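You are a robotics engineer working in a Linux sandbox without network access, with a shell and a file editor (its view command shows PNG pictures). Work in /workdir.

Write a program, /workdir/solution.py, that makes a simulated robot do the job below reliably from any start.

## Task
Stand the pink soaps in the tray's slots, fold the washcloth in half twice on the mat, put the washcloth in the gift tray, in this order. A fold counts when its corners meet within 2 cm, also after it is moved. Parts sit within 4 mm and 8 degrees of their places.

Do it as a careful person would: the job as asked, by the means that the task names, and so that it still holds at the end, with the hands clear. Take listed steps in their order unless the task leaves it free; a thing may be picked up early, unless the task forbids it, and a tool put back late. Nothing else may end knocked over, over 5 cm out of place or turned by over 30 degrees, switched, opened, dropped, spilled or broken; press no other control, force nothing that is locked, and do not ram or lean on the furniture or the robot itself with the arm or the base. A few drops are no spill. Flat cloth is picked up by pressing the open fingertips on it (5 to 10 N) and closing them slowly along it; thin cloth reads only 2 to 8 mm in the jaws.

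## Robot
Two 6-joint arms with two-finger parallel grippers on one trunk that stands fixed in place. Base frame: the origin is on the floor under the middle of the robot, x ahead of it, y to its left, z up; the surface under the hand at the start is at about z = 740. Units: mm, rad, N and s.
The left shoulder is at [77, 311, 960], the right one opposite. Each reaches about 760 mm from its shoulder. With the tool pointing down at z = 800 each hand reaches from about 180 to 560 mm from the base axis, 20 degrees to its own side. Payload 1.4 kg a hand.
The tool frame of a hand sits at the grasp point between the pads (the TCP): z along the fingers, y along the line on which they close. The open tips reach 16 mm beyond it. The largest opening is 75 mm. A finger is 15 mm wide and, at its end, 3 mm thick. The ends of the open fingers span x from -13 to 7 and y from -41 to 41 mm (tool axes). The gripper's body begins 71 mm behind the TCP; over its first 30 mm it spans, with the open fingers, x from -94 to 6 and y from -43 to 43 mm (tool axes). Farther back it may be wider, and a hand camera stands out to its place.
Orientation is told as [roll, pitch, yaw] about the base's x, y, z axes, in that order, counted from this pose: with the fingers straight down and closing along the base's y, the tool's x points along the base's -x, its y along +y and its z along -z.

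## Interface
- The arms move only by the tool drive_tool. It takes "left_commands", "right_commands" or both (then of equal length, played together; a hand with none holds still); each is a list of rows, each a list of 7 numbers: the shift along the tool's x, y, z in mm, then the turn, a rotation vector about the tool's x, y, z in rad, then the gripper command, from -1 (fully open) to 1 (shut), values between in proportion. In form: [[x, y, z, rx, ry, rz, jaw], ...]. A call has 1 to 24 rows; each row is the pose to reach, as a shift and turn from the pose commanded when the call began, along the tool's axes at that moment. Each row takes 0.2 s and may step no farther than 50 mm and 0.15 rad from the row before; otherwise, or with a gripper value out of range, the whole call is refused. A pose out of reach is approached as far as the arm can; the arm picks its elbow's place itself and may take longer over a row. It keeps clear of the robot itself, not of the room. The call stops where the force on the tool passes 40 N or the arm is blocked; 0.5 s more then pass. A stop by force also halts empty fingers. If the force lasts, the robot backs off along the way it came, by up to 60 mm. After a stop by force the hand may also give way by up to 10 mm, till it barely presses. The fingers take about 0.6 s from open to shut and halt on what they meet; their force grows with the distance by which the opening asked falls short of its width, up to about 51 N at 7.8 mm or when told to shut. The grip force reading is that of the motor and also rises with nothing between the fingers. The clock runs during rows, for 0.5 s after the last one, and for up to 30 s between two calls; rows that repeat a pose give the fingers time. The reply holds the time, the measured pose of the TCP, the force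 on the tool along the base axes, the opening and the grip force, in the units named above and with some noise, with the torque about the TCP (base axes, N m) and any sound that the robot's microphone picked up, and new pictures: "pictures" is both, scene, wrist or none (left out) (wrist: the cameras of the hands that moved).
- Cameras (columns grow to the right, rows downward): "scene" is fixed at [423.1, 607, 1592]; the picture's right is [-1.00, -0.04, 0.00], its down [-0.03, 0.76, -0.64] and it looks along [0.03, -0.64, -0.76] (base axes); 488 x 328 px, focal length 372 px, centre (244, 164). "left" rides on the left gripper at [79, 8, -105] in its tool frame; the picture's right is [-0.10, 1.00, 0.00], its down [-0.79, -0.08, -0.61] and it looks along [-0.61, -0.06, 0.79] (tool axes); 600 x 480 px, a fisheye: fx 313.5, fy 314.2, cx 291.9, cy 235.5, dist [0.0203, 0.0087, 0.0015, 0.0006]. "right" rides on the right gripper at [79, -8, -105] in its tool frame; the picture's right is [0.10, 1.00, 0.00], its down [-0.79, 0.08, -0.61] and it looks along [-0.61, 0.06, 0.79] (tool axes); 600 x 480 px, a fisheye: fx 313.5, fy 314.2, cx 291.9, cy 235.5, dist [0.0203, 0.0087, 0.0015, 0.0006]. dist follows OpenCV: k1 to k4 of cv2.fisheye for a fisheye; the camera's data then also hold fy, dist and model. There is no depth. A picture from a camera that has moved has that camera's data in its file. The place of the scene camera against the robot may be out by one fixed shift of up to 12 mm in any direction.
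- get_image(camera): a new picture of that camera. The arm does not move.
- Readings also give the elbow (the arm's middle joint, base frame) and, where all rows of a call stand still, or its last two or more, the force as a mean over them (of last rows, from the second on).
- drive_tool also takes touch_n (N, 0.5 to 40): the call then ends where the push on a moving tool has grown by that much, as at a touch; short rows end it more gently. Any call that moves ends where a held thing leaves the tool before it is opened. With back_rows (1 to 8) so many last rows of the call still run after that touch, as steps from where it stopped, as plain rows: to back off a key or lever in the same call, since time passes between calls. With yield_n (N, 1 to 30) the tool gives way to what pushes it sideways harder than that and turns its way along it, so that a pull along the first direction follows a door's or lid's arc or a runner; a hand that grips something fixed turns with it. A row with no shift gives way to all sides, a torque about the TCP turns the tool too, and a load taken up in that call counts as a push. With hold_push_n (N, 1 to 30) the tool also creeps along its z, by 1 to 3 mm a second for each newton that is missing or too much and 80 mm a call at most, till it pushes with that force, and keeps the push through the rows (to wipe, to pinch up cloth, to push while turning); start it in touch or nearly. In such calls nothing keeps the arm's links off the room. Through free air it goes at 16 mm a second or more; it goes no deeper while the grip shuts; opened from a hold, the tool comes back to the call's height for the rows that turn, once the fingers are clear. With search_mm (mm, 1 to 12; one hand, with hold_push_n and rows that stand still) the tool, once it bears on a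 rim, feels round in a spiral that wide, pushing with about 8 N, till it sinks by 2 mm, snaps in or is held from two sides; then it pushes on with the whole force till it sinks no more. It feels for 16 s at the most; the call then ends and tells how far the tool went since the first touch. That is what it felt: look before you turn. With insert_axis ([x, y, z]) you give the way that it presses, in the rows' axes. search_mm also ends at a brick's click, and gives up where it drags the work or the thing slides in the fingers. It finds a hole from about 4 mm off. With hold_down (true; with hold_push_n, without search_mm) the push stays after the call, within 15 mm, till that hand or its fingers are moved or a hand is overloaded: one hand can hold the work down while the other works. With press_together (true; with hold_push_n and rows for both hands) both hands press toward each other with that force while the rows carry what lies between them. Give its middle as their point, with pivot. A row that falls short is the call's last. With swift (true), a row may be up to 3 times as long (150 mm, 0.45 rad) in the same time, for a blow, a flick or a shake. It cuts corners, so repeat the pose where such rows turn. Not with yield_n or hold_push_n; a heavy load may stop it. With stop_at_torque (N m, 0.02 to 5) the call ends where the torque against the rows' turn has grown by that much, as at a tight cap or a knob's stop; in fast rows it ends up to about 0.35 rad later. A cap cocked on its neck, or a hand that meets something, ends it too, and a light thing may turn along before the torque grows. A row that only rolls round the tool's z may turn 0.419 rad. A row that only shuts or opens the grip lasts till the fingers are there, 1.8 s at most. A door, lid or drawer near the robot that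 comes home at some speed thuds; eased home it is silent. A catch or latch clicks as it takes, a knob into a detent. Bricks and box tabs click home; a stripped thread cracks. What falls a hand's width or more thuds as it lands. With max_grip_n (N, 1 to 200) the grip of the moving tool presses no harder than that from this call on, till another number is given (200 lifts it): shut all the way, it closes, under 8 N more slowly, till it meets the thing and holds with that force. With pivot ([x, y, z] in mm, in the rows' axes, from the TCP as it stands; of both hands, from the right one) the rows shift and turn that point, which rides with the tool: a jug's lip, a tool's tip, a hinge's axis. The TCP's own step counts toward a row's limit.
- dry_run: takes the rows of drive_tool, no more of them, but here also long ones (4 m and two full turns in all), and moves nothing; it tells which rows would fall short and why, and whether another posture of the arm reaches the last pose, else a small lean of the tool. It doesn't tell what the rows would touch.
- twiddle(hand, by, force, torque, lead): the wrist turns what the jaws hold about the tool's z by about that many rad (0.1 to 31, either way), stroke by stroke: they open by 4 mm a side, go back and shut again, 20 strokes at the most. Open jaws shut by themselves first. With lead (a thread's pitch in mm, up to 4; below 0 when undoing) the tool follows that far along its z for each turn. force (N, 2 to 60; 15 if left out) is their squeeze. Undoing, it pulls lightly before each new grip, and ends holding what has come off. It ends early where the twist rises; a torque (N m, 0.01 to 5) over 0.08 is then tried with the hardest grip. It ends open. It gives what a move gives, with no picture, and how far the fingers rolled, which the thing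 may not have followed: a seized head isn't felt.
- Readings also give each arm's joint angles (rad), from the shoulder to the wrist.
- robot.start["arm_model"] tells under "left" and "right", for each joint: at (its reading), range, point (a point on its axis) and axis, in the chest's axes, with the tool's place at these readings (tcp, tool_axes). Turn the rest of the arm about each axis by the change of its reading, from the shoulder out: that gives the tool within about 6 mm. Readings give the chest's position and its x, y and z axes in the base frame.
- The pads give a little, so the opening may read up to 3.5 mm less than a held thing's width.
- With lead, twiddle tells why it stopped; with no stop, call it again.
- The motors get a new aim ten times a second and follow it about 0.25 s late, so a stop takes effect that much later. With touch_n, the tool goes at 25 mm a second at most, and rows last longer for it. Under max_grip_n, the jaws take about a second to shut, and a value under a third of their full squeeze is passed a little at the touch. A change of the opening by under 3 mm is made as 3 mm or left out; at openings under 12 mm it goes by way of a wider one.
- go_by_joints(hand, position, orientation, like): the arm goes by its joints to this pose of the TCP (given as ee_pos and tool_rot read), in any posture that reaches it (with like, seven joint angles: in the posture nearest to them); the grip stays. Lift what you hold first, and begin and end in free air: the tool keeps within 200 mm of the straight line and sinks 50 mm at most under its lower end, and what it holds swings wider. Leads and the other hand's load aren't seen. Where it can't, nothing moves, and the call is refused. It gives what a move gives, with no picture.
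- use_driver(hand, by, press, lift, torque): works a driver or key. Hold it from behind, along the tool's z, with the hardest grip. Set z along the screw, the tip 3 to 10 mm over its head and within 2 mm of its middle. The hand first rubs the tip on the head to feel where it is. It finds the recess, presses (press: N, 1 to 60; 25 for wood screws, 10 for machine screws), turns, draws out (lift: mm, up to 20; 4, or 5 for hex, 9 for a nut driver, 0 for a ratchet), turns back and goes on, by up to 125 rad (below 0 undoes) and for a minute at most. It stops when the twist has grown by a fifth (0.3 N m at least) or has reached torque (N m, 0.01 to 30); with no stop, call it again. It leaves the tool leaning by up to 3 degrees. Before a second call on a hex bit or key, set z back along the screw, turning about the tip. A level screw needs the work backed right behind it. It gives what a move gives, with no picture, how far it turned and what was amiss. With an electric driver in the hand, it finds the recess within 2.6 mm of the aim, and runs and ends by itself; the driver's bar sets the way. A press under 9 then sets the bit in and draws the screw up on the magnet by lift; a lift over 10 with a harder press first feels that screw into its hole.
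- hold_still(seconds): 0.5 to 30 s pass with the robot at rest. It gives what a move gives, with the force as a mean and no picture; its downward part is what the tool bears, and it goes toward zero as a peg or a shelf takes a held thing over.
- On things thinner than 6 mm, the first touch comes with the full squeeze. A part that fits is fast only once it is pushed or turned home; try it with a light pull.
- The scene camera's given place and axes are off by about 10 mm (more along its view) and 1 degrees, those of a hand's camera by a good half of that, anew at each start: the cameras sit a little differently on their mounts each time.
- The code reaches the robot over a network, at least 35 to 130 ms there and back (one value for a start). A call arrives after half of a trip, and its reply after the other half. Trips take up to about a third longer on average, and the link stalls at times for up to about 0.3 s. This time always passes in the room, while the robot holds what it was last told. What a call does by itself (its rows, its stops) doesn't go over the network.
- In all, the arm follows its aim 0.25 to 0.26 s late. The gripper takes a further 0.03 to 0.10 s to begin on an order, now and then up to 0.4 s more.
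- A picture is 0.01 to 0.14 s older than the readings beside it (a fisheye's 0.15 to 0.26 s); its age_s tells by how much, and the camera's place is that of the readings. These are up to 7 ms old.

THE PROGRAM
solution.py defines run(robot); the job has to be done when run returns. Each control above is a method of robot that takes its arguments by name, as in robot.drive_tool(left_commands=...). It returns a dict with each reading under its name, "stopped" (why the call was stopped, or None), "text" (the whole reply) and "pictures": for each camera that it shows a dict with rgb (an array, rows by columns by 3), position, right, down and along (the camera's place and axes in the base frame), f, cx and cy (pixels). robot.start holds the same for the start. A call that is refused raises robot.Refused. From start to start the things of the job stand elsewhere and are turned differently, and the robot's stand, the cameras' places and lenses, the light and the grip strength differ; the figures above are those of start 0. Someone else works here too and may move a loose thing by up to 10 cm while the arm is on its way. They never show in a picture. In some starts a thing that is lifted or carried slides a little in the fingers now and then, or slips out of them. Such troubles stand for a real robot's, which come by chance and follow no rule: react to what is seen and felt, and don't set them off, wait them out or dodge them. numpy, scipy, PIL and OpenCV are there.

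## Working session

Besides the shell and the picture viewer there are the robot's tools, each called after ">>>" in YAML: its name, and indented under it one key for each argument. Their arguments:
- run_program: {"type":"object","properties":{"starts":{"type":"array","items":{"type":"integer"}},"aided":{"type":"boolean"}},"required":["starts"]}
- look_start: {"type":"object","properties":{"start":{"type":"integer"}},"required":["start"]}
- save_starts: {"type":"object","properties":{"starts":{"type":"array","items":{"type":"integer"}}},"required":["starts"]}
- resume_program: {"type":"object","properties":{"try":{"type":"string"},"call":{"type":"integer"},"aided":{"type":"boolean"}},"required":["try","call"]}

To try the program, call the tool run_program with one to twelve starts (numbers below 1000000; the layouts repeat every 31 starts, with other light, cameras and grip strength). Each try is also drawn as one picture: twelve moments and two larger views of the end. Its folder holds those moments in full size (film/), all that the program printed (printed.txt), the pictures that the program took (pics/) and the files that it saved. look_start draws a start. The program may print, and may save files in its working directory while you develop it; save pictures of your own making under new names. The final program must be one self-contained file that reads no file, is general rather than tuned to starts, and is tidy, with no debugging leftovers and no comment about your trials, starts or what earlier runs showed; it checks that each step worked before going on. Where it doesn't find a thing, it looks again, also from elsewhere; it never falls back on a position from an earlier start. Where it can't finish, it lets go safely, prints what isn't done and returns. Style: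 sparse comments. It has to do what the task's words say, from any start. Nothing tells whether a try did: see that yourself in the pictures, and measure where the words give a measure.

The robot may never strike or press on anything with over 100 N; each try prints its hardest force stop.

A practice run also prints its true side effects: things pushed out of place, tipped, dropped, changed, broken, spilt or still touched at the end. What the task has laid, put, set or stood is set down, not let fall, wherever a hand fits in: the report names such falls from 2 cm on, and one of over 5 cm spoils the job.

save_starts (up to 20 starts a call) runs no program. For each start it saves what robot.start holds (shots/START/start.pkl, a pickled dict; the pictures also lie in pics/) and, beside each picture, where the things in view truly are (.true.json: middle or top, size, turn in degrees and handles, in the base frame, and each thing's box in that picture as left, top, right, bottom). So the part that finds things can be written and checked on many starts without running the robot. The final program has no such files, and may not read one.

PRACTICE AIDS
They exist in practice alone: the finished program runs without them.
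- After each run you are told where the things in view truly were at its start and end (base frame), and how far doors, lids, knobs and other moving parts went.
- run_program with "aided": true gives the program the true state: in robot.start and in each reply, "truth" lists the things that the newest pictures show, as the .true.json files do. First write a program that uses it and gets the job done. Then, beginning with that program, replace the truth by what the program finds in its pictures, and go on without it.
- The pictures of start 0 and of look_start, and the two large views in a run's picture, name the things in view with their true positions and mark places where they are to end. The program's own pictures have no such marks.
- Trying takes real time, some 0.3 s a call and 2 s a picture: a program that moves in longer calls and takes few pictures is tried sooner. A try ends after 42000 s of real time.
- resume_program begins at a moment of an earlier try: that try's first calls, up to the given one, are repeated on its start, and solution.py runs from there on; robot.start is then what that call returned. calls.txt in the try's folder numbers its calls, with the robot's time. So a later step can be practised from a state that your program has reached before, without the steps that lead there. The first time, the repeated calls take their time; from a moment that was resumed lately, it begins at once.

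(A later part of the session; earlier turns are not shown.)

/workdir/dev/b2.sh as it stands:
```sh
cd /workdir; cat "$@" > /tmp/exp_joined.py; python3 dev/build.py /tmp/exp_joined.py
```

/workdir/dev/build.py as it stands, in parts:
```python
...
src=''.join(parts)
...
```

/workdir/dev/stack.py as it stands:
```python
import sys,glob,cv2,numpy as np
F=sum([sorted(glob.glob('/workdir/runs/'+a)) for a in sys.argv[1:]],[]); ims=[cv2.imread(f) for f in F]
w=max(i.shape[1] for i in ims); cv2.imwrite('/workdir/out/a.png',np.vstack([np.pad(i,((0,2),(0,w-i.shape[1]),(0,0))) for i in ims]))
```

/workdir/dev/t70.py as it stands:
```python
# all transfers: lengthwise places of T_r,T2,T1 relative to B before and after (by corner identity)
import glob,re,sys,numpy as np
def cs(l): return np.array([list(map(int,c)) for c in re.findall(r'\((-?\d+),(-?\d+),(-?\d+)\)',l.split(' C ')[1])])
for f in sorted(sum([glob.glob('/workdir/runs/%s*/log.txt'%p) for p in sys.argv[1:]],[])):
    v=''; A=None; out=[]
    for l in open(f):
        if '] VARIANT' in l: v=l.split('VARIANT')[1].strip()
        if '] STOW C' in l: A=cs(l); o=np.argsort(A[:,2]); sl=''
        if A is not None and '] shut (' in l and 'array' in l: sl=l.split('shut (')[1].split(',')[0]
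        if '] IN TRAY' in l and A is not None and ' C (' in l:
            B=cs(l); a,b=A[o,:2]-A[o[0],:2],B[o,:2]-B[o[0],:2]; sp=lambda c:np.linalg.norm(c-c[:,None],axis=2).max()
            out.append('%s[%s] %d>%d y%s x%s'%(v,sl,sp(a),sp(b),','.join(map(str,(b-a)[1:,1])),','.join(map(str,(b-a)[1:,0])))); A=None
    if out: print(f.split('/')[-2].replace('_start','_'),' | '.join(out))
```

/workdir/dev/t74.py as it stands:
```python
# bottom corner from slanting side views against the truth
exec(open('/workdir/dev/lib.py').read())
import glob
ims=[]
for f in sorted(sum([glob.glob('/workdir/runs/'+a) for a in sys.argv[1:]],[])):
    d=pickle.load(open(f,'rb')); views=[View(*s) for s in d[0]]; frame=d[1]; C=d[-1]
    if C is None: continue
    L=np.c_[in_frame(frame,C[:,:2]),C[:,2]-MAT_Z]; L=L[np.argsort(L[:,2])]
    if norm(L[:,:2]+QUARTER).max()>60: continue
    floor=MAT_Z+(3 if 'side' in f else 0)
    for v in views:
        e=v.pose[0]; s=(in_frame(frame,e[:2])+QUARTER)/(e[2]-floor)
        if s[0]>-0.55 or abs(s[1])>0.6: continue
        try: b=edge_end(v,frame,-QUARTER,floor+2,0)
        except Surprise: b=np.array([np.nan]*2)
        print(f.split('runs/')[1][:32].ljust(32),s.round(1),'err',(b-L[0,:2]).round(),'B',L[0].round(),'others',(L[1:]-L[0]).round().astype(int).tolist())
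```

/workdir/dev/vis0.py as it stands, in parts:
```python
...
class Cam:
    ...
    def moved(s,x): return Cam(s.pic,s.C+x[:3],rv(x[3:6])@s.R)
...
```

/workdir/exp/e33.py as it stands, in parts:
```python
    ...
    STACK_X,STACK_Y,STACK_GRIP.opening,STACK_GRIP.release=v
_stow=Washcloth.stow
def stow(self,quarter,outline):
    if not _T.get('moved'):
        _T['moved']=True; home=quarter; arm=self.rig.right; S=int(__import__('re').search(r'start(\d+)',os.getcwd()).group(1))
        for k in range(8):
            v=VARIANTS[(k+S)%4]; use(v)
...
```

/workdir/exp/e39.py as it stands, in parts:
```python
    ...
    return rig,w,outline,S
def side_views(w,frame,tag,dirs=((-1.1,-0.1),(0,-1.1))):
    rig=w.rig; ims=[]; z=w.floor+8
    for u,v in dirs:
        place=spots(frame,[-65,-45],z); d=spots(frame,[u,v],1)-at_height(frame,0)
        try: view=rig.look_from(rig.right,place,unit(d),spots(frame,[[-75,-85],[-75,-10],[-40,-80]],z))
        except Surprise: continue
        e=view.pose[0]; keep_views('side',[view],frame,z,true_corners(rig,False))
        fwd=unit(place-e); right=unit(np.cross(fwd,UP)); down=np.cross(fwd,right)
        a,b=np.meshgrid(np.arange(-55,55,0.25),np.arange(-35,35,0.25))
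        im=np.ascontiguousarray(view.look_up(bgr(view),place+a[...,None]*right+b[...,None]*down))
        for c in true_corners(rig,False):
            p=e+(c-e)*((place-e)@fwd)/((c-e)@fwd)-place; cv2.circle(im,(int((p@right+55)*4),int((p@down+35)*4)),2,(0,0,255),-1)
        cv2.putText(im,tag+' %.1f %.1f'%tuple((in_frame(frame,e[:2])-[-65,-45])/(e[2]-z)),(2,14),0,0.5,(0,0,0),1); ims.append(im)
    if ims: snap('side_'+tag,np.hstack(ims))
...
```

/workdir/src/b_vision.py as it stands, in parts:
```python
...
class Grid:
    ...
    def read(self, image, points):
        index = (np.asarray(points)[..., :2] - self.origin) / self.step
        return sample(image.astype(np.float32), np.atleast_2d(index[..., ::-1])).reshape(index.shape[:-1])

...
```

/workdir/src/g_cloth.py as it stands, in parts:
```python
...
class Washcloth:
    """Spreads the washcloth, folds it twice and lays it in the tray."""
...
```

```bash
cd /workdir && sed -n 1,122p src/b_vision.py | grep -n "def \|class " ; sed -n 139,499p src/b_vision.py
```

```text
3:def sample(image, pixels):
11:def disc(radius):
15:def ramp(x, low, high):
19:def given_pose(picture):
24:class Grid:
27:    def __init__(self, centre, half, step):
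33:    def points(self, z):
36:    def place(self, index):
39:    def read(self, image, points):
43:    def box(self, pose, half):
48:class Heap:
51:    def __init__(self, grid, mask, top):
55:    def gap(self, points):
61:class View:
64:    def __init__(self, picture, pose, white=None, hidden=None):
80:    def unmasked(self):
85:    def table_colour(self, chroma):
91:    def bend(self, angle):
95:    def project(self, points):
103:    def rays(self, pixels):
113:    def on_plane(self, pixels, z):
117:    def look_up(self, image, points):
120:    def sees(self, points):
    def pinkness(self):
        return np.maximum(self.red + 0.8 * self.blue, 0) * self.lit

    def plain(self):
        return ramp(-np.abs(self.red + 0.02), -0.13, -0.08) * ramp(-np.abs(self.blue), -0.18, -0.12) * self.lit


# ---------------------------------------------------------------- fitting outlines

def outline(corners, step, inset=2.0):
    """Points along a closed outline, and its direction at each."""
    points, directions = [], []
    for a, b in zip(corners, np.roll(corners, -1, axis=0)):
        length = norm(b - a)
        along = np.linspace(inset, length - inset, max(int(length / step), 2))
        points.append(a + along[:, None] * (b - a) / length)
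        directions.append(np.tile((b - a) / length, (len(along), 1)))
    return np.vstack(points), np.vstack(directions)


def level_outline(centre, half, step):
    """Points round a level rectangle, with the direction along it and the one out of it."""
    corners = np.array([[1, -1, 0], [1, 1, 0], [-1, 1, 0], [-1, -1, 0]]) * [half[0], half[1], 0] + centre
    points, along = outline(corners.astype(float), step, 2.5)
    return points, along, np.cross(along, UP)


def mat_model(eye):
    points, along, out = level_outline([0, 0, 0], [MAT_HALF] * 2, 6)
    points[((eye - points) * out).sum(1) > 0, 2] -= 1.5
    return [(points, along, out, is_mat_edge)]


def tray_model(eye, filled=()):
    points, along, out = level_outline([0, 0, TRAY_HEIGHT], TRAY_HALF, 5)
    points[((eye - points) * out).sum(1) > 0, 2] = 0
    slots = [(*level_outline([SLOT_X, y, TRAY_HEIGHT], SLOT_HALF, 3), is_slot_edge) for i, y in enumerate(SLOT_YS) if i not in filled]
    return [(points, along, out, is_tray_edge)] + slots


def soap_model(eye):
    """The rounded edges between a face that is turned to the eye and one that is not."""
    edges = []
    for axis, a, b in itertools.product(range(3), (-1, 1), (-1, 1)):
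        first, second, direction = np.roll(np.eye(3), -axis - 1, axis=0)
        middle = (a * first + b * second) * (SOAP_HALF - SOAP_ROUNDING)
        if (a * first @ (eye - middle) > 0) != (b * second @ (eye - middle) > 0):
            out = unit(np.cross(direction, eye - middle))
            out *= np.sign(out @ (a * first + b * second))
            span = np.arange(3 - SOAP_HALF[axis], SOAP_HALF[axis] - 2.9, 0.75 if axis == 1 else 1.2)[:, None]
            test = is_soap_end if axis == 1 and middle[2] > 0 else is_soap_edge
            edges.append((middle + SOAP_ROUNDING * out + span * direction, 0 * span + direction, 0 * span + out, test))
    return edges


def soap_top_model(eye):
    """The edges of a soap that show when it stands in a slot."""
    return [(points[high], along[high], out[high], test) for points, along, out, test in soap_model(eye) if (high := points[:, 2] > 3).any()]


def is_mat_edge(inside, outside):
    ratio = np.log((outside.grey + 1e-3) / (inside.grey + 1e-3))
    return ((ratio > 0.2) & (ratio < 1.2) & (inside.grey > 0.12) & (np.abs(inside.red + 0.06) < 0.07) & (inside.red < outside.red - 0.015)
            & (np.abs(inside.blue - 0.02) < 0.11) & (np.abs(outside.red) < 0.07) & (np.abs(outside.blue) < 0.12))


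def is_wood(side):
    return (side.red > 0.12) & (side.blue < -0.9 * side.red) & (side.blue > -2.6 * side.red)


def is_tray_edge(inside, outside):
    return is_wood(inside) & (outside.red < 0.09) & (outside.blue > -0.17) & (outside.grey > 0.25)


def is_slot_edge(inside, outside):
    return is_wood(outside) & (inside.red > 0.08) & (inside.blue < -0.6 * inside.red) & (outside.grey > 1.12 * inside.grey)


def is_soap_end(inside, outside):
    """An edge that can't be the border of a pale stripe."""
    soapy = (inside.red > -0.03) & (inside.blue > -0.22) & (inside.grey > 0.15)
    apart = (outside.grey < 0.8 * inside.grey) | (outside.blue < -0.28)
    return soapy & apart & (outside.red + 0.8 * outside.blue < 0.08) & (outside.soap < 0.5)


def is_soap_edge(inside, outside):
    pink_inside, pink_outside = (side.red + 0.8 * side.blue for side in (inside, outside))
    pink = (pink_inside > 0.07) & (inside.grey > 0.15) & (pink_outside < np.maximum(0.06, 0.4 * pink_inside))
    return (pink & (outside.soap < 0.5)) | ((inside.soap > 0.3) & is_soap_end(inside, outside))


class Shades:
    def __init__(self, values):
        self.grey, self.red, self.blue, self.soap = np.moveaxis(values, -1, 0)


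def soap_mask(view, distance):
    """The soaps with their pale stripes filled in, as seen from that far."""
    radius = np.clip(5.5 * view.focal[0] / distance, 2, 16)
    return cv2.morphologyEx(view.pink(), cv2.MORPH_CLOSE, disc(radius))


def trace_edges(view, layers, points, along, out, test, reach):
    """For each model point: the outward normal in the picture, the edge's offset along it, whether one was found."""
    pixels = view.project(points)
    tangent = unit(view.project(points + 0.5 * along) - pixels)
    normal = tangent[:, ::-1] * [1, -1]
    normal *= np.sign(((view.project(points + 0.5 * out) - pixels) * normal).sum(1))[:, None]
    line = pixels[:, None] + np.arange(-reach - 4, reach + 5)[None, :, None] * normal[:, None]
    profile = [sum(sample(layer, line + s * tangent[:, None]) for s in (-1.2, 0, 1.2)) / 3 for layer in layers]
    colour, shades, clear = profile
    slope = norm(colour[:, 4:-2] - colour[:, 2:-4])
    before, here, after = slope[:, :-2], slope[:, 1:-1], slope[:, 2:]
    good = (here >= before) & (here > after) & (here > 0.3 * norm(colour[:, 7:-1] - colour[:, 1:-7]))
    good &= test(Shades(shades[:, 1:-7]), Shades(shades[:, 7:-1])) & (np.minimum(clear[:, 1:-7], clear[:, 7:-1]) > 0.99)
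    offsets = np.arange(-reach, reach + 1)
    merit = good * here * np.exp(-(offsets / reach) ** 2)
    best = (np.arange(len(points)), merit.argmax(1))
    a, b, c = before[best], here[best], after[best]
    offset = offsets[best[1]] + np.clip(0.5 * (a - c) / np.minimum(a - 2 * b + c, -1e-9), -0.5, 0.5)
    return normal, offset, merit[best] > 0, clear[:, reach + 4] > 0.99


class Fit:
    """A model laid onto the edges in some views. The guess is trusted within sigmas along the given axes."""

    def __init__(self, views, model, guess, sigmas, reaches, axes=np.eye(3)):
        self.pose = guess
        turn = np.kron(np.eye(2), axes)
        prior = turn @ np.diag(np.asarray(sigmas, float) ** -2) @ turn.T
        layers = []
        for view in views:
            soap = soap_mask(view, norm(view.pose[0] - guess[0])) if model is soap_model else 0 * view.grey
            layers.append((view.rgb, np.dstack([view.grey / view.level, view.red, view.blue, soap]).astype(np.float32), view.open))
        for reach in reaches:
            rows, offsets = self.measure(views, layers, model, reach)
            drift = np.r_[self.pose[0] - guess[0], rotvec(self.pose[1] @ guess[1].T)]
            step = np.zeros(6)
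            for scale in (reach, reach / 2, reach / 4, reach / 6, reach / 8):
                weights = 1 / (1 + ((offsets - rows @ step) / max(scale, 0.5)) ** 2) / max(reach / 3, 1) ** 2
                self.information = rows.T @ (rows * weights[:, None])
                step = np.linalg.solve(self.information + prior, rows.T @ (weights * offsets) - prior @ drift)
            self.pose = self.pose[0] + step[:3], rot(step[3:]) @ self.pose[1]
        self.support = int((np.abs(offsets - rows @ step) < 1.0).sum())
        self.spread = np.sqrt(np.diag(np.linalg.inv(self.information + prior)))

    def measure(self, views, layers, model, reach):
        rows, offsets, self.in_sight = [], [], 0
        self.marks = []  #dev
        for view, layer in zip(views, layers):
            for points, along, out, test in model(to_local(self.pose, view.pose[0])):
                points, along, out = to_world(self.pose, points), along @ self.pose[1].T, out @ self.pose[1].T
                normal, offset, found, in_sight = trace_edges(view, layer, points, along, out, test, reach)
                pixels = view.project(points)
                slope = np.stack([((view.project(points + 0.1 * e) - pixels) * normal).sum(1) for e in np.eye(3)], 1) / 0.1
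                rows.append(np.hstack([slope, np.cross(points - self.pose[0], slope)])[found])
                offsets.append(offset[found])
                self.in_sight += int(in_sight.sum())
                self.marks.append((view, pixels, pixels + offset[:, None] * normal, found))  #dev
        return np.vstack(rows), np.concatenate(offsets)


# ---------------------------------------------------------------- finding things

WORK_AREA = ((470, -130), np.array([400, 640]))


def match_shape(grid, images, template, radius, turns):
    """The best score at each cell, and the turn that gives it. template(x, y) gives one weight map per image."""
    span = np.arange(-int(radius / grid.step), int(radius / grid.step) + 1) * grid.step
    X, Y = np.meshgrid(span, span, indexing="ij")
    best, best_turn = np.full(grid.shape, -np.inf), np.zeros(grid.shape)
    for turn in turns:
        c, s = np.cos(turn), np.sin(turn)
        weights = template(c * X + s * Y, c * Y - s * X)
        score = sum(cv2.filter2D(image.astype(np.float32), -1, weight.astype(np.float32), borderType=cv2.BORDER_CONSTANT)
                    for image, weight in zip(images, weights))
        best_turn[score > best] = turn
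        best = np.maximum(best, score)
    return best, best_turn


def share(region):
    return region / max(region.sum(), 1)


def box_distance(x, y, half):
    return np.maximum(np.abs(x) - half[0], np.abs(y) - half[1])


def peaks(grid, score, turn, z, count, apart):
    score = score.copy()
    for _ in range(count):
        index = np.unravel_index(score.argmax(), score.shape)
        yield score[index], (at_height(grid.place(index), z), rot_z(turn[index]))
        score[norm(grid.xy - grid.place(index)) < apart] = -np.inf


def find_mat(view):
    """The mat's fit in one view, its x axis leading away from the robot; None if it doesn't show."""
    grid = Grid(*WORK_AREA, 6)
    points = grid.points(MAT_Z)
    plain = view.look_up(view.plain() * view.open, points)
    shade = np.log(np.maximum(view.look_up(view.grey, points), 1) / view.level)
    teal = plain * ramp(-view.look_up(cv2.blur(view.red, (5, 5)), points), 0.015, 0.04) * ramp(shade, -1.6, -1.3)
    bright = plain * ramp(shade, -0.65, -0.3)

    def template(x, y):
        d = box_distance(x, y, [MAT_HALF] * 2)
        inner, outer = share((d < 0) & (d > -20)), share((d > 0) & (d < 20))
        return inner - outer, outer - inner, 2 * share(d < 0)

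    score, turn = match_shape(grid, [teal, bright, view.look_up(view.yellow(), points)], template, 275, np.arange(0, np.pi / 2, 0.05))
    fits = []
    for _, (centre, R) in peaks(grid, score, turn, MAT_Z, 3, 50):
        guess = centre, rot_z(heading(centre) + wrap(heading(R[:, 0]) - heading(centre), np.pi / 2))
        scale = view.focal[0] / norm(view.pose[0] - centre)
        reaches = [max(int(r * scale), 3) for r in (40, 28, 18, 10, 6, 3, 3)]
        fits.append(Fit([view], mat_model, guess, [30, 30, 25, 0.07, 0.07, 0.1], reaches))
    fit = max(fits, key=lambda f: f.support)
    return fit if fit.support >= 70 else None


def find_tray(views, before=None, filled=()):
    """The tray's fit in some views; None if it doesn't show. Filled slots hide which way round it is, so it keeps that."""
    grid = Grid(*WORK_AREA, 5)
    woods, darks, seen = [], [], []
    for view in views:
        wood, top = view.wood(), grid.points(TABLE_Z + TRAY_HEIGHT)
        covered = view.look_up(np.maximum(1 - view.lit * view.open, view.pink()), top)
        seen.append(view.look_up(np.ones_like(wood), top) * (1 - covered))
        woods.append(np.minimum(view.look_up(wood, top), view.look_up(np.maximum(wood, 1 - view.lit), grid.points(TABLE_Z + 3))))
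        shade = np.log(view.look_up(view.grey, top) + 2)
        darks.append(ramp(cv2.morphologyEx(shade, cv2.MORPH_BLACKHAT, disc(4)), 0.1, 0.4) * view.look_up(np.maximum(wood, 1 - view.lit), top))
    total = np.maximum(sum(seen), 1)
    wood = sum(s * (2 * w - 1) for s, w in zip(seen, woods)) / total
    dark = sum(s * d for s, d in zip(seen, darks)) / total

    def template(x, y):
        d = box_distance(x, y, TRAY_HALF)
        slots = np.any([box_distance(x - SLOT_X, y - slot, SLOT_HALF) < 0 for slot in SLOT_YS], axis=0)
        return share(d < 0) - 0.7 * share((d > 0) & (d < 25)), share(slots) - share((d < 0) & (x > 55) & ~slots)

    score, turn = match_shape(grid, [wood, dark], template, 200, np.arange(0, 2 * np.pi, 0.07))
    guesses = [compose(pose, (np.zeros(3), rot_z(flip))) for _, pose in peaks(grid, score, turn, TABLE_Z, 2, 80) for flip in (0, np.pi)]
    guesses = [guess for guess in guesses if not filled or guess[1][:, 0] @ before[1][:, 0] >= 0]
    model = functools.partial(tray_model, filled=filled)
    fit = max((Fit(views, model, guess, [15, 15, 3, 0.015, 0.015, 0.1], (8, 5, 4, 3, 3)) for guess in guesses), key=lambda f: f.support)
    return fit if fit.support >= max(100, 0.3 * fit.in_sight) else None


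def hull(views, masks, points, least=1.5):
    """For each point, the share of the views that see it in which it lies on the mask."""
    seen = sum(view.look_up(view.open, points) for view in views)
    return sum(view.look_up(mask * view.open, points) for view, mask in zip(views, masks)) / np.maximum(seen, least)


def without_holes(mask):
    filled = np.zeros(mask.shape, np.float32)
    for contour in cv2.findContours(cv2.morphologyEx(np.uint8(mask > 0.5), cv2.MORPH_CLOSE, disc(12)), cv2.RETR_EXTERNAL, cv2.CHAIN_APPROX_SIMPLE)[0]:
        cv2.fillConvexPoly(filled, cv2.convexHull(contour), 1)
    return filled


def find_heap(views, masks, top):
    grid = Grid(*WORK_AREA, 5)
    mask = (hull(views, masks, grid.points(TABLE_Z + 18), 1) > 0.6).astype(np.uint8)
    return Heap(grid, cv2.morphologyEx(mask, cv2.MORPH_OPEN, disc(2)) > 0, top)


def soap_cover(views, soap):
    """The share of a soap's body that shows as soap in the views."""
    points = to_world(soap, np.array(list(itertools.product((-0.8, -0.3, 0.3, 0.8), repeat=3))) * SOAP_HALF)[None]
    return hull(views, [soap_mask(view, norm(view.pose[0] - soap[0])) for view in views], points, 0.5).mean()


def fit_resting_soap(views, guess, slack, reaches):
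    """The fit of a soap that stands or lies level; None unless the views bear it out."""
    fit = Fit(views, soap_model, guess, [slack, slack, 0.4, 0.002, 0.002, slack / 40], reaches)
    snap_fit('soap', fit, 70)  #dev
    fit.cover = soap_cover(views, fit.pose)
    return fit if fit.support >= max(25, 0.2 * fit.in_sight) and fit.cover > 0.7 else None


class Pattern:
    """The stripes on a soap as one view shows them, by which it is followed in later ones."""

    def __init__(self, view, soap):
        faces = []
        for axis, sign in itertools.product(range(3), (-1, 1)):
            spans = [[sign * half] if i == axis else np.arange(-2 - half, half + 2.1) for i, half in enumerate(SOAP_HALF)]
            faces += [[*point, *sign * np.eye(3)[axis]] for point in itertools.product(*spans)]
        self.points, self.normals = np.hsplit(np.array(faces), 2)
        self.shades = view.look_up(view.pinkness(), to_world(soap, self.points))
        self.known = self.facing(view, soap) & view.sees(to_world(soap, self.points))

    def facing(self, view, soap):
        return (unit(to_local(soap, view.pose[0]) - self.points) * self.normals).sum(1) > 0.3

    def follow(self, view, guess, axes, turns=True):
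        """The soap's pose, sought by shifts along some axes and turns about the second of them."""
        use = self.known & self.facing(view, guess)
        image, shades = view.pinkness(), unit(self.shades[use] - self.shades[use].mean())

        def poses(moves):
            return guess[0] + moves[..., :3] @ axes.T, axes @ rot_y(moves[..., 3] * turns / 50) @ axes.T @ guess[1]

        def misses(moves):
            seen = view.look_up(image, carried(poses(moves), self.points[use]))
            return np.c_[unit(seen - seen.mean(1, keepdims=True)) - shades, 0.01 * moves]

        moves = np.array(list(itertools.product(np.arange(-15, 16, 1.5), [0], np.arange(-15, 19, 1.5), [0])))
        move = moves[norm(misses(moves)).argmin()]
        for _ in range(20):
            miss = misses(move + 0.25 * np.vstack([np.zeros(4), np.eye(4), -np.eye(4)]))
            move = move - np.clip(np.linalg.lstsq(2 * (miss[1:5] - miss[5:]).T, miss[0], rcond=None)[0], -1, 1)
        note('  pattern', diff(poses(move), guess), 1 - miss[0] @ miss[0] / 2, use.sum())  #dev
        return poses(move)


def find_soaps(views):
    """The poses of the soaps that stand or lie on the bench."""
    grid = Grid(*WORK_AREA, 3)
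    masks = [soap_mask(view, 1.15 * (view.pose[0][2] - TABLE_Z)) for view in views]
    low, middle, high = (hull(views, masks, grid.points(z)) ** 2 for z in (748, 760, 786))
    guesses = []
    for tilt, half, images in ((0, SOAP_HALF[:2], (low + middle + high) / 3), (np.pi / 2, SOAP_HALF[::2], (low + middle - high) / 2)):
        def template(x, y):
            d = box_distance(x, y, half)
            return [share(d < 0) - 0.7 * share((d > 0) & (d < 9))]

        score, turn = match_shape(grid, [images], template, 50, np.arange(0, np.pi, 0.1))
        for value, (centre, R) in peaks(grid, score, turn, TABLE_Z + (12.5 if tilt else 27.5), 8, 26):
            if value > 0.25:
                guesses.append((centre, R @ rot_x(tilt)))
    fits = filter(None, (fit_resting_soap(views, guess, 6, (8, 6, 4, 3, 3)) for guess in guesses))
    soaps = []
    for fit in sorted(fits, key=lambda f: -f.support):
        inside = Box(fit.pose, 0.6 * SOAP_HALF).corners()
        if all(Box(soap, SOAP_HALF).gap(np.vstack([inside, fit.pose[0]])).min() > 0 for soap in soaps):
            soaps.append(fit.pose)
            note('  soap', fit.pose[0], np.degrees(heading(fit.pose[1][:, 0])), abs(fit.pose[1][2, 1]) < 0.7, fit.support, fit.in_sight, fit.cover)  #dev
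    return soaps


def fingertips(greys):
    """The pixels of the two open fingertips and the mask of the gripper, from pictures at various poses."""
    grey = np.percentile(greys, 80, axis=0).astype(np.float32)
    local = cv2.GaussianBlur(cv2.dilate(grey, disc(45)), (0, 0), 10)
    dark = cv2.morphologyEx((grey < 0.5 * np.minimum(local, np.percentile(grey, 70))).astype(np.uint8), cv2.MORPH_OPEN, disc(1))
    labels, _ = ndimage.label(dark)
    height, width = grey.shape
    gripper = labels == np.bincount(labels[-60:, width // 3:2 * width // 3].ravel())[1:].argmax() + 1
    tips = []
    for first, last in ((width // 5, width // 2), (width // 2, 4 * width // 5)):
        top = np.nonzero(gripper[:, first:last].any(1))[0][0]
        rows, columns = np.nonzero(gripper[top:top + 4, first:last])
        tips.append([first + columns.mean(), top + rows.mean()])
    return np.array(tips), gripper
```

```bash
cd /workdir && python3 - <<'EOF'
import glob,re
for f in sorted(glob.glob('runs/0[3-7]*/log.txt')):
    L=open(f).read().split('\n'); pick=place=''
    for i,l in enumerate(L):
        if '] PICK' in l: pick=l.split('[')[2].split(']')[0].split()[:2]; place=''
        if '] PLACE' in l: place=l.split('[')[2].split(']')[0].split()[:2]
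        if 'left the tool' in l and any('slipped' in x for x in L[i:i+3]):
            row=re.search(r'row (\d+)',l).group(1); nxt=[]
            for x in L[i+1:i+40]:
                if '  soap [' in x: v=x.split('soap [')[1].split(']'); nxt.append((v[0].split(),v[1].split()[1]))
                if 'heaps' in x: break
            print(f.split('/')[1],'from',[int(float(v)) for v in pick],'to',[int(float(v)) for v in place],'row',row,'thud' in l,'lying:',[[int(float(v)) for v in a] for a,s in nxt if s=='False'],'standing',sum(s=='True' for a,s in nxt))
EOF
```

```text
033_start7 from [703, 116] to [535, -171] row 1 False lying: [] standing 4
039_start3 from [516, 167] to [] row 5 False lying: [[525, 199, 751]] standing 3
039_start5 from [573, 304] to [] row 5 False lying: [] standing 4
051_start1 from [542, 213] to [] row 5 False lying: [] standing 3
051_start3 from [676, 190] to [] row 5 False lying: [] standing 4
051_start3 from [352, -157] to [] row 5 False lying: [] standing 4
053_start11 from [461, 300] to [] row 5 False lying: [] standing 4
053_start9 from [437, 226] to [] row 5 False lying: [] standing 3
053_start9 from [433, 223] to [] row 5 False lying: [] standing 3
053_start9 from [521, 240] to [351, -73] row 6 False lying: [[573, 98, 752]] standing 3
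058_start13 from [333, 297] to [] row 5 False lying: [] standing 4
058_start13 from [332, 303] to [] row 5 False lying: [] standing 3
058_start13 from [347, -157] to [] row 5 False lying: [] standing 4
062_start30 from [447, 138] to [] row 5 False lying: [] standing 4
062_start30 from [601, 193] to [] row 5 False lying: [] standing 4
065_start33 from [310, -120] to [568, -404] row 5 False lying: [[350, -103, 754]] standing 3
065_start46 from [247, -73] to [] row 5 False lying: [[286, -80, 752]] standing 3
065_start46 from [279, 224] to [354, 239] row 6 False lying: [[351, 175, 754], [285, -80, 752]] standing 2
065_start46 from [457, 31] to [684, -132] row 8 False lying: [[285, -79, 752], [350, 175, 753]] standing 2
065_start46 from [643, 54] to [] row 5 False lying: [[351, 176, 753], [285, -76, 752]] standing 2
065_start46 from [285, -76] to [] row 5 False lying: [[351, 174, 753], [286, -79, 753]] standing 2
065_start46 from [286, -79] to [] row 5 False lying: [[282, -92, 752], [351, 174, 753]] standing 2
065_start46 from [282, -92] to [353, -320] row 5 False lying: [[351, 174, 752], [354, -189, 751]] standing 1
065_start46 from [354, -189] to [353, -320] row 17 True lying: [[351, 174, 751], [342, -296, 749]] standing 2
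065_start89 from [264, -72] to [] row 5 False lying: [] standing 4
073_start31 from [341, 284] to [635, -246] row 4 False lying: [] standing 3
073_start38 from [421, 42] to [] row 5 False lying: [] standing 4
073_start38 from [415, 40] to [403, -245] row 5 False lying: [[410, -29, 753]] standing 3
073_start51 from [351, -113] to [] row 5 False lying: [] standing 3
```

```bash
cd /workdir
python3 - <<'EOF'
s=open('exp/e39.py').read(); i=s.index('def side_views'); j=s.index('def rel')
open('exp/e40.py','w').write(s[i:j]+'''_stow=Washcloth.stow
def stow(self,quarter,outline):
    _stow(self,quarter,outline); side_views(self,moved(self.frame,across=10),'tray',((-1.0,-0.1),))
Washcloth.stow=stow
''')
EOF
python3 dev/build.py exp/e40.py
```

```text
(no output)
```

>>> run_program:
  starts: [34,37,45,53]
  aided: true

```text
start 34: the program ran to its end; ended at 759 s after 431 calls; force stops 0; side effects: none; picture: runs/075_start34/film.png
truly, at the start (base frame, mm): gift tray middle [546.0, -293.0, 756.0], turned 122.0 degrees; guest soap middle [399.0, 190.0, 767.0], turned -114.0 degrees; guest soap middle [522.0, 168.0, 767.0], turned 6.0 degrees; guest soap middle [677.0, 191.0, 767.0], turned -10.0 degrees; guest soap middle [602.0, 160.0, 767.0], turned 48.0 degrees; washcloth middle [441.0, -27.0, 760.0], its own corners [[454.0, -25.0, 745.0], [529.0, -109.0, 745.0], [321.0, -20.0, 745.0], [446.0, 112.0, 746.0]], 40% lying open; mat top [488.0, -40.0, 742.0], turned -90.0 degrees; gift tray top [564.0, -321.0, 746.0], turned 122.0 degrees; brown mailer right front ear middle [369.0, 433.0, 741.0], turned to -0.0 degrees (shut 90.0, open 0.0); brown mailer front wall middle [368.0, 540.0, 741.0], turned to 0.0 degrees (shut 90.0, open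 0.0); brown mailer right outer wall middle [447.0, 424.0, 741.0], turned to -0.0 degrees (shut 90.0, open 0.0); brown mailer right wall top middle [447.0, 393.0, 741.0], turned to -0.0 degrees (shut 90.0, open 0.0); brown mailer middle [447.0, 540.0, 741.0], turned -90.0 degrees; brown mailer right inner wall middle [447.0, 363.0, 741.0], turned to -0.0 degrees (shut 90.0, open 0.0); brown mailer left front ear middle [369.0, 647.0, 741.0], turned to -0.0 degrees (shut 90.0, open 0.0); banded soap bar middle [448.0, 270.0, 755.0], turned -4.0 degrees
truly, at the end (base frame, mm): gift tray middle [546.0, -293.0, 756.0], turned 122.0 degrees; guest soap middle [560.0, -175.0, 774.0], turned 122.0 degrees; guest soap middle [516.0, -200.0, 774.0], turned 122.0 degrees; guest soap middle [475.0, -228.0, 774.0], turned -58.0 degrees; guest soap middle [432.0, -254.0, 774.0], turned -58.0 degrees; washcloth middle [534.0, -325.0, 758.0], its own corners [[446.0, -313.0, 763.0], [447.0, -314.0, 769.0], [454.0, -326.0, 778.0], [448.0, -316.0, 755.0]], 26% lying open; mat top [488.0, -40.0, 742.0], turned -90.0 degrees; gift tray top [564.0, -322.0, 746.0], turned 122.0 degrees; brown mailer right front ear middle [369.0, 433.0, 741.0], turned to -0.0 degrees (shut 90.0, open 0.0); brown mailer front wall middle [368.0, 540.0, 741.0], turned to 0.0 degrees (shut 90.0, open 0.0); brown mailer right wall top middle [447.0, 393.0, 741.0], turned to -0.0 degrees (shut 90.0, open 0.0); brown mailer right inner wall middle [447.0, 363.0, 741.0], turned to -0.0 degrees (shut 90.0, open 0.0); brown mailer right outer wall middle [447.0, 424.0, 741.0], turned to -0.0 degrees (shut 90.0, open 0.0); banded soap bar middle [448.0, 270.0, 755.0], turned -4.0 degrees; brown mailer middle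 [447.0, 540.0, 741.0], turned -90.0 degrees; brown mailer right back ear middle [525.0, 433.0, 741.0], turned to 0.0 degrees (shut 90.0, open 0.0)
truly, parts that move: brown mailer right front ear turns from 90 (shut) to 0 (open) degrees: -0 at the start, -0 to -0 on the way, -0 at the end; brown mailer front wall turns from 90 (shut) to 0 (open) degrees: 0 at the start, 0 to 0 on the way, 0 at the end; brown mailer right outer wall turns from 90 (shut) to 0 (open) degrees: -0 at the start, -0 to -0 on the way, -0 at the end; brown mailer right wall top turns from 90 (shut) to 0 (open) degrees: -0 at the start, -0 to -0 on the way, -0 at the end; brown mailer right inner wall turns from 90 (shut) to 0 (open) degrees: -0 at the start, -0 to -0 on the way, -0 at the end; brown mailer left front ear turns from 90 (shut) to 0 (open) degrees: -0 at the start, -0 to -0 on the way, -0 at the end; brown mailer right back ear turns from 90 (shut) to 0 (open) degrees: 0 at the start, 0 to 0 on the way, 0 at the end; brown mailer right lid wing turns from 90 (shut) to 0 (open) degrees: 0 at the start, 0 to 0 on the way, 0 at the end
Done.

start 37: the program ran to its end; ended at 805 s after 452 calls; force stops 0; side effects: none; picture: runs/075_start37/film.png
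truly, at the start (base frame, mm): gift tray middle [581.0, -365.0, 756.0], turned 66.0 degrees; guest soap middle [482.0, 109.0, 767.0], turned 68.0 degrees; guest soap middle [573.0, 238.0, 767.0], turned -119.0 degrees; guest soap middle [352.0, 141.0, 767.0], turned 149.0 degrees; guest soap middle [605.0, 128.0, 767.0], turned 61.0 degrees; washcloth middle [441.0, -77.0, 760.0], its own corners [[454.0, -75.0, 745.0], [529.0, -159.0, 745.0], [321.0, -70.0, 745.0], [446.0, 62.0, 746.0]], 40% lying open; mat top [488.0, -90.0, 742.0], turned -90.0 degrees; gift tray top [567.0, -397.0, 746.0], turned 66.0 degrees; brown mailer right front ear middle [370.0, 383.0, 741.0], turned to -0.0 degrees (shut 90.0, open 0.0); brown mailer front wall middle [369.0, 490.0, 741.0], turned to 0.0 degrees (shut 90.0, open 0.0); brown mailer middle [447.0, 490.0, 741.0], turned -90.0 degrees; brown mailer right outer wall middle [447.0, 374.0, 741.0], turned to -0.0 degrees (shut 90.0, open 0.0); brown mailer left front ear middle [370.0, 597.0, 741.0], turned to -0.0 degrees (shut 90.0, open 0.0); brown mailer right wall top middle [447.0, 343.0, 741.0], turned to -0.0 degrees (shut 90.0, open 0.0); brown mailer right inner wall middle [447.0, 313.0, 741.0], turned to -0.0 degrees (shut 90.0, open 0.0); brown mailer left outer wall middle [447.0, 606.0, 741.0], turned to -0.0 degrees (shut 90.0, open 0.0)
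truly, at the end (base frame, mm): gift tray middle [581.0, -366.0, 756.0], turned 66.0 degrees; guest soap middle [640.0, -291.0, 774.0], turned -113.0 degrees; guest soap middle [595.0, -270.0, 774.0], turned 67.0 degrees; guest soap middle [688.0, -310.0, 774.0], turned 66.0 degrees; guest soap middle [549.0, -250.0, 774.0], turned 67.0 degrees; washcloth middle [574.0, -383.0, 758.0], its own corners [[531.0, -302.0, 750.0], [521.0, -312.0, 772.0], [527.0, -302.0, 766.0], [532.0, -299.0, 755.0]], 26% lying open; mat top [488.0, -90.0, 742.0], turned -90.0 degrees; gift tray top [567.0, -397.0, 746.0], turned 66.0 degrees; brown mailer right front ear middle [370.0, 383.0, 741.0], turned to -0.0 degrees (shut 90.0, open 0.0); brown mailer front wall middle [369.0, 490.0, 741.0], turned to 0.0 degrees (shut 90.0, open 0.0); brown mailer right outer wall middle [447.0, 374.0, 741.0], turned to -0.0 degrees (shut 90.0, open 0.0); brown mailer right wall top middle [447.0, 343.0, 741.0], turned to -0.0 degrees (shut 90.0, open 0.0); brown mailer right inner wall middle [447.0, 313.0, 741.0], turned to -0.0 degrees (shut 90.0, open 0.0); brown mailer middle [447.0, 490.0, 741.0], turned -90.0 degrees; banded soap bar middle [448.0, 220.0, 755.0], turned -4.0 degrees; brown mailer right back ear middle [525.0, 382.0, 741.0], turned to 0.0 degrees (shut 90.0, open 0.0)
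truly, parts that move: brown mailer right front ear turns from 90 (shut) to 0 (open) degrees: -0 at the start, -0 to -0 on the way, -0 at the end; brown mailer front wall turns from 90 (shut) to 0 (open) degrees: 0 at the start, 0 to 0 on the way, 0 at the end; brown mailer right outer wall turns from 90 (shut) to 0 (open) degrees: -0 at the start, -0 to -0 on the way, -0 at the end; brown mailer left front ear turns from 90 (shut) to 0 (open) degrees: -0 at the start, -0 to -0 on the way, -0 at the end; brown mailer right wall top turns from 90 (shut) to 0 (open) degrees: -0 at the start, -0 to -0 on the way, -0 at the end; brown mailer right inner wall turns from 90 (shut) to 0 (open) degrees: -0 at the start, -0 to -0 on the way, -0 at the end; brown mailer left outer wall turns from 90 (shut) to 0 (open) degrees: -0 at the start, -0 to -0 on the way, -0 at the end; brown mailer right back ear turns from 90 (shut) to 0 (open) degrees: 0 at the start, 0 to 0 on the way, 0 at the end
Done.

start 45: the program ran to its end; ended at 779 s after 439 calls; force stops 0; side effects: none; picture: runs/075_start45/film.png
truly, at the start (base frame, mm): gift tray middle [474.0, -243.0, 756.0], turned 121.0 degrees; guest soap middle [268.0, 230.0, 767.0], turned -87.0 degrees; guest soap middle [425.0, 219.0, 767.0], turned 175.0 degrees; guest soap middle [623.0, 161.0, 767.0], turned 36.0 degrees; guest soap middle [257.0, 311.0, 767.0], turned 106.0 degrees; washcloth middle [341.0, 23.0, 760.0], its own corners [[354.0, 25.0, 745.0], [429.0, -59.0, 745.0], [221.0, 30.0, 745.0], [346.0, 162.0, 746.0]], 40% lying open; mat top [388.0, 10.0, 742.0], turned -90.0 degrees; gift tray top [491.0, -272.0, 746.0], turned 121.0 degrees; banded soap bar middle [348.0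, 320.0, 755.0], turned -4.0 degrees; brown mailer right inner wall middle [347.0, 413.0, 741.0], turned to -0.0 degrees (shut 90.0, open 0.0); brown mailer right wall top middle [347.0, 443.0, 741.0], turned to -0.0 degrees (shut 90.0, open 0.0); brown mailer right outer wall middle [347.0, 474.0, 741.0], turned to -0.0 degrees (shut 90.0, open 0.0); brown mailer right front ear middle [270.0, 483.0, 741.0], turned to -0.0 degrees (shut 90.0, open 0.0); brown mailer right back ear middle [425.0, 483.0, 741.0], turned to 0.0 degrees (shut 90.0, open 0.0)
truly, at the end (base frame, mm): gift tray middle [474.0, -243.0, 756.0], turned 121.0 degrees; guest soap middle [488.0, -124.0, 774.0], turned 121.0 degrees; guest soap middle [445.0, -149.0, 774.0], turned 121.0 degrees; guest soap middle [360.0, -201.0, 774.0], turned -59.0 degrees; guest soap middle [403.0, -175.0, 774.0], turned 121.0 degrees; washcloth middle [495.0, -279.0, 759.0], its own corners [[511.0, -186.0, 750.0], [507.0, -200.0, 777.0], [505.0, -189.0, 764.0], [500.0, -184.0, 754.0]], 26% lying open; mat top [388.0, 10.0, 742.0], turned -90.0 degrees; gift tray top [491.0, -272.0, 746.0], turned 121.0 degrees; brown mailer right front ear middle [270.0, 483.0, 741.0], turned to -0.0 degrees (shut 90.0, open 0.0); banded soap bar middle [348.0, 320.0, 755.0], turned -4.0 degrees; brown mailer right inner wall middle [347.0, 413.0, 741.0], turned to -0.0 degrees (shut 90.0, open 0.0); brown mailer right wall top middle [347.0, 443.0, 741.0], turned to -0.0 degrees (shut 90.0, open 0.0); brown mailer right outer wall middle [347.0, 474.0, 741.0], turned to -0.0 degrees (shut 90.0, open 0.0); brown mailer right back ear middle [425.0, 483.0, 741.0], turned to 0.0 degrees (shut 90.0, open 0.0); brown mailer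 front wall middle [269.0, 590.0, 741.0], turned to 0.0 degrees (shut 90.0, open 0.0); brown mailer middle [347.0, 590.0, 741.0], turned -90.0 degrees
truly, parts that move: brown mailer right inner wall turns from 90 (shut) to 0 (open) degrees: -0 at the start, -0 to -0 on the way, -0 at the end; brown mailer right wall top turns from 90 (shut) to 0 (open) degrees: -0 at the start, -0 to -0 on the way, -0 at the end; brown mailer right outer wall turns from 90 (shut) to 0 (open) degrees: -0 at the start, -0 to -0 on the way, -0 at the end; brown mailer right front ear turns from 90 (shut) to 0 (open) degrees: -0 at the start, -0 to -0 on the way, -0 at the end; brown mailer right back ear turns from 90 (shut) to 0 (open) degrees: 0 at the start, 0 to 0 on the way, 0 at the end; brown mailer front wall turns from 90 (shut) to 0 (open) degrees: 0 at the start, 0 to 0 on the way, 0 at the end; brown mailer right lid wing turns from 90 (shut) to 0 (open) degrees: 0 at the start, 0 to 0 on the way, 0 at the end; brown mailer back wall turns from 90 (shut) to 0 (open) degrees: -0 at the start, -0 to -0 on the way, -0 at the end
Done.

start 53: the program ran to its end; ended at 783 s after 432 calls; force stops 0; side effects: none; picture: runs/075_start53/film.png
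truly, at the start (base frame, mm): gift tray middle [221.0, -486.0, 756.0], turned 27.0 degrees; guest soap middle [474.0, -22.0, 767.0], turned 71.0 degrees; guest soap middle [676.0, -321.0, 767.0], turned -75.0 degrees; guest soap middle [581.0, -170.0, 767.0], turned -1.0 degrees; guest soap middle [640.0, -245.0, 767.0], turned 120.0 degrees; washcloth middle [390.0, -260.0, 762.0], its own corners [[401.0, -266.0, 745.0], [390.0, -381.0, 745.0], [308.0, -175.0, 745.0], [490.0, -159.0, 747.0]], 37% lying open; mat top [387.0, -303.0, 742.0], turned -135.0 degrees; gift tray top [191.0, -502.0, 746.0], turned 27.0 degrees
truly, at the end (base frame, mm): gift tray middle [221.0, -487.0, 756.0], turned 27.0 degrees; guest soap middle [339.0, -511.0, 774.0], turned 27.0 degrees; guest soap middle [272.0, -377.0, 774.0], turned 27.0 degrees; guest soap middle [316.0, -466.0, 774.0], turned 27.0 degrees; guest soap middle [294.0, -422.0, 774.0], turned 27.0 degrees; washcloth middle [179.0, -509.0, 760.0], its own corners [[215.0, -425.0, 750.0], [205.0, -426.0, 771.0], [220.0, -424.0, 764.0], [212.0, -423.0, 758.0]], 25% lying open; mat top [387.0, -303.0, 742.0], turned -135.0 degrees; gift tray top [191.0, -502.0, 746.0], turned 27.0 degrees
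truly, parts that move: brown mailer right inner wall turns from 90 (shut) to 0 (open) degrees: -0 at the start, -0 to -0 on the way, -0 at the end; brown mailer right wall top turns from 90 (shut) to 0 (open) degrees: -0 at the start, -0 to -0 on the way, -0 at the end; brown mailer right front ear turns from 90 (shut) to 0 (open) degrees: -0 at the start, -0 to -0 on the way, -0 at the end; brown mailer right outer wall turns from 90 (shut) to 0 (open) degrees: -0 at the start, -0 to -0 on the way, -0 at the end; brown mailer right back ear turns from 90 (shut) to 0 (open) degrees: 0 at the start, 0 to 0 on the way, 0 at the end; brown mailer front wall turns from 90 (shut) to 0 (open) degrees: 0 at the start, 0 to 0 on the way, 0 at the end; brown mailer right lid wing turns from 90 (shut) to 0 (open) degrees: 0 at the start, 0 to 0 on the way, 0 at the end; brown mailer back wall turns from 90 (shut) to 0 (open) degrees: -0 at the start, -0 to -0 on the way, -0 at the end
Done.
```

```bash
cd /workdir; python3 dev/sum.py 075; python3 dev/t70.py 075; python3 dev/t73.py 075; python3 dev/t75.py 075; python3 dev/t74.py "075*/k*_side.pkl"; python3 dev/stack.py "075*/*side*.jpg"; python3 - <<'EOF'
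import cv2,numpy as np
im=cv2.imread('/workdir/out/a.png'); h=282; n=im.shape[0]//h; cv2.imwrite('/workdir/out/a.png',np.vstack([np.hstack([im[i*h:(i+1)*h] for i in (j,j+1)]) for j in range(0,n-1,2)]))
EOF
```

```text
075_34 soaps@220/392s Sx2 F1@280 ! ~ F2 Q16 (12.5) stow16@380 T19 (18.3) ~ (20.4) ~ (15.8) DONE 15 z[13, 21, 27, 36]
075_37 soaps@195/364s Sx2 F1@258 ~x3 F2 Q14 (11.9) stow14@399 T17 (16.6) ~ (16.6) ~ (12.7) DONE 17 z[8, 13, 24, 30]
075_45 soaps@179/311s Sx2 F1@239 ~x4 F2 Q21 (16.8) ~ (12.3) stow14@413 T17 (15.9) DONE 17 z[8, 12, 22, 35]
075_53 ! <a soap slipped out of the fingers> soaps@191/359s Sx3 F1@282 ! ~x2 F2 Q17 (18.6) ~ (11.6) stow13@404 T15 (13.8) DONE 15 z[8, 16, 22, 29]
075_34 [8.9] 16>18 y5,9,7 x-4,0,1
075_37 [11.8] 13>16 y1,5,3 x0,-7,-6
075_45 [9.4] 14>17 y-2,0,1 x9,9,14
075_53 [12.7] 12>15 y6,3,6 x-2,-3,-4
075_34  r 1, 0     h-1 ledge stay   7 carry  13 far -2.4 | press  2.0 z 3.4 F 6.9 slide -4.6 w 6.7 | stay   4 | Tr   8 T2-T1  15 T1  -8 x [5 6 6] was 7 1 span 16
075_37  r -1, 0    h-1 ledge stay   6 carry   9 far -3.2 | press  1.6 z 3.8 F 6.5 slide -4.8 w 7.6 | stay   4 | Tr   4 T2-T1  13 T1  -9 x [-1  2 -2] was -2 0 span 13
075_45  r 1, 0     h+1 ledge stay   7 carry  12 far -1.3 | press  3.1 z 2.0 F 5.0 slide -2.0 w 6.6 | stay   7 | Tr   7 T2-T1  11 T1 -14 x [-1  0  0] was 0 -1 span 21
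075_53  r 13, 0    h-1 ledge stay   8 carry  10 far -1.9 | press -0.9 z 2.8 F 7.3 slide -2.5 w 8.1 | stay   5 | Tr   5 T2-T1  12 T1   4 x [-2  3  0] was -1 0 span 16
075_34 at  -80 ask (-22, -7) near (-12, -3) far ( -1, -3) B 5
075_37 at  -92 ask (  0,-21) near (  4,-15) far ( -8,-19) B 1
075_37 at   92 ask ( 16,  4) near (  6,  6) far ( -1,  4) B 1
075_37 at  -92 ask ( 13, -6) near (  0,  0) far (  1,  0) B 1
075_45 at  -92 ask (  0,-19) near (  1, -9) far ( -2,-10) B 0
075_45 at   92 ask ( 17, -3) near (  9,  4) far (  0,  4) B 1
075_45 at  -92 ask (  0, -9) near (  1, -4) far ( -2, -3) B 0
075_45 at  -92 ask ( 17, -4) near (  5,  1) far (  0,  0) B 0
075_53 at  -92 ask (-15,-16) near (-12,-11) far ( -3,-11) B 0
075_53 at   92 ask ( 15,  1) near (  6,  3) far ( -1,  3) B 2
075_34 at  -21 ask (-14,-10) IN (-12,-10) (-13, -9) (-13, -9) (-12, -9)
075_34 at  -26 ask ( -9,-14) IN ( -1, -6) ( -1, -7) ( -6,-11) ( -9,-11)
075_37 at  -28 ask (  8,-16) IN (  5,-15) (  6,-14) (  6,-14) (  7,-14)
075_37 at  -27 ask (  9,-15) IN (  9,-14) (  9,-14) (  8,-15) (  7,-14)
075_45 at  -30 ask (  0,-10) QU (  0,  0) (  0, -1) ( -2, -5) ( -1, -7)
075_53 at   14 ask (  2, 14) QU (  0,  0) (  1,  1) (  2,  8) (  0,  9)
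075_start34/k050_side.pkl        [-0.9  0. ] err [4. 0.] B [-80. -63.  10.] others [[1, -3, 8], [6, 1, 11], [9, 14, 23]]
075_start37/k057_side.pkl        [-1.   0.1] err [ 9. -1.] B [-76. -61.   8.] others [[-1, -3, 5], [-5, 1, 15], [-7, 13, 22]]
075_start53/k053_side.pkl        [-0.6  0. ] err [1. 3.] B [-60. -68.   8.] others [[-3, 2, 8], [1, -5, 14], [-4, 9, 21]]
```

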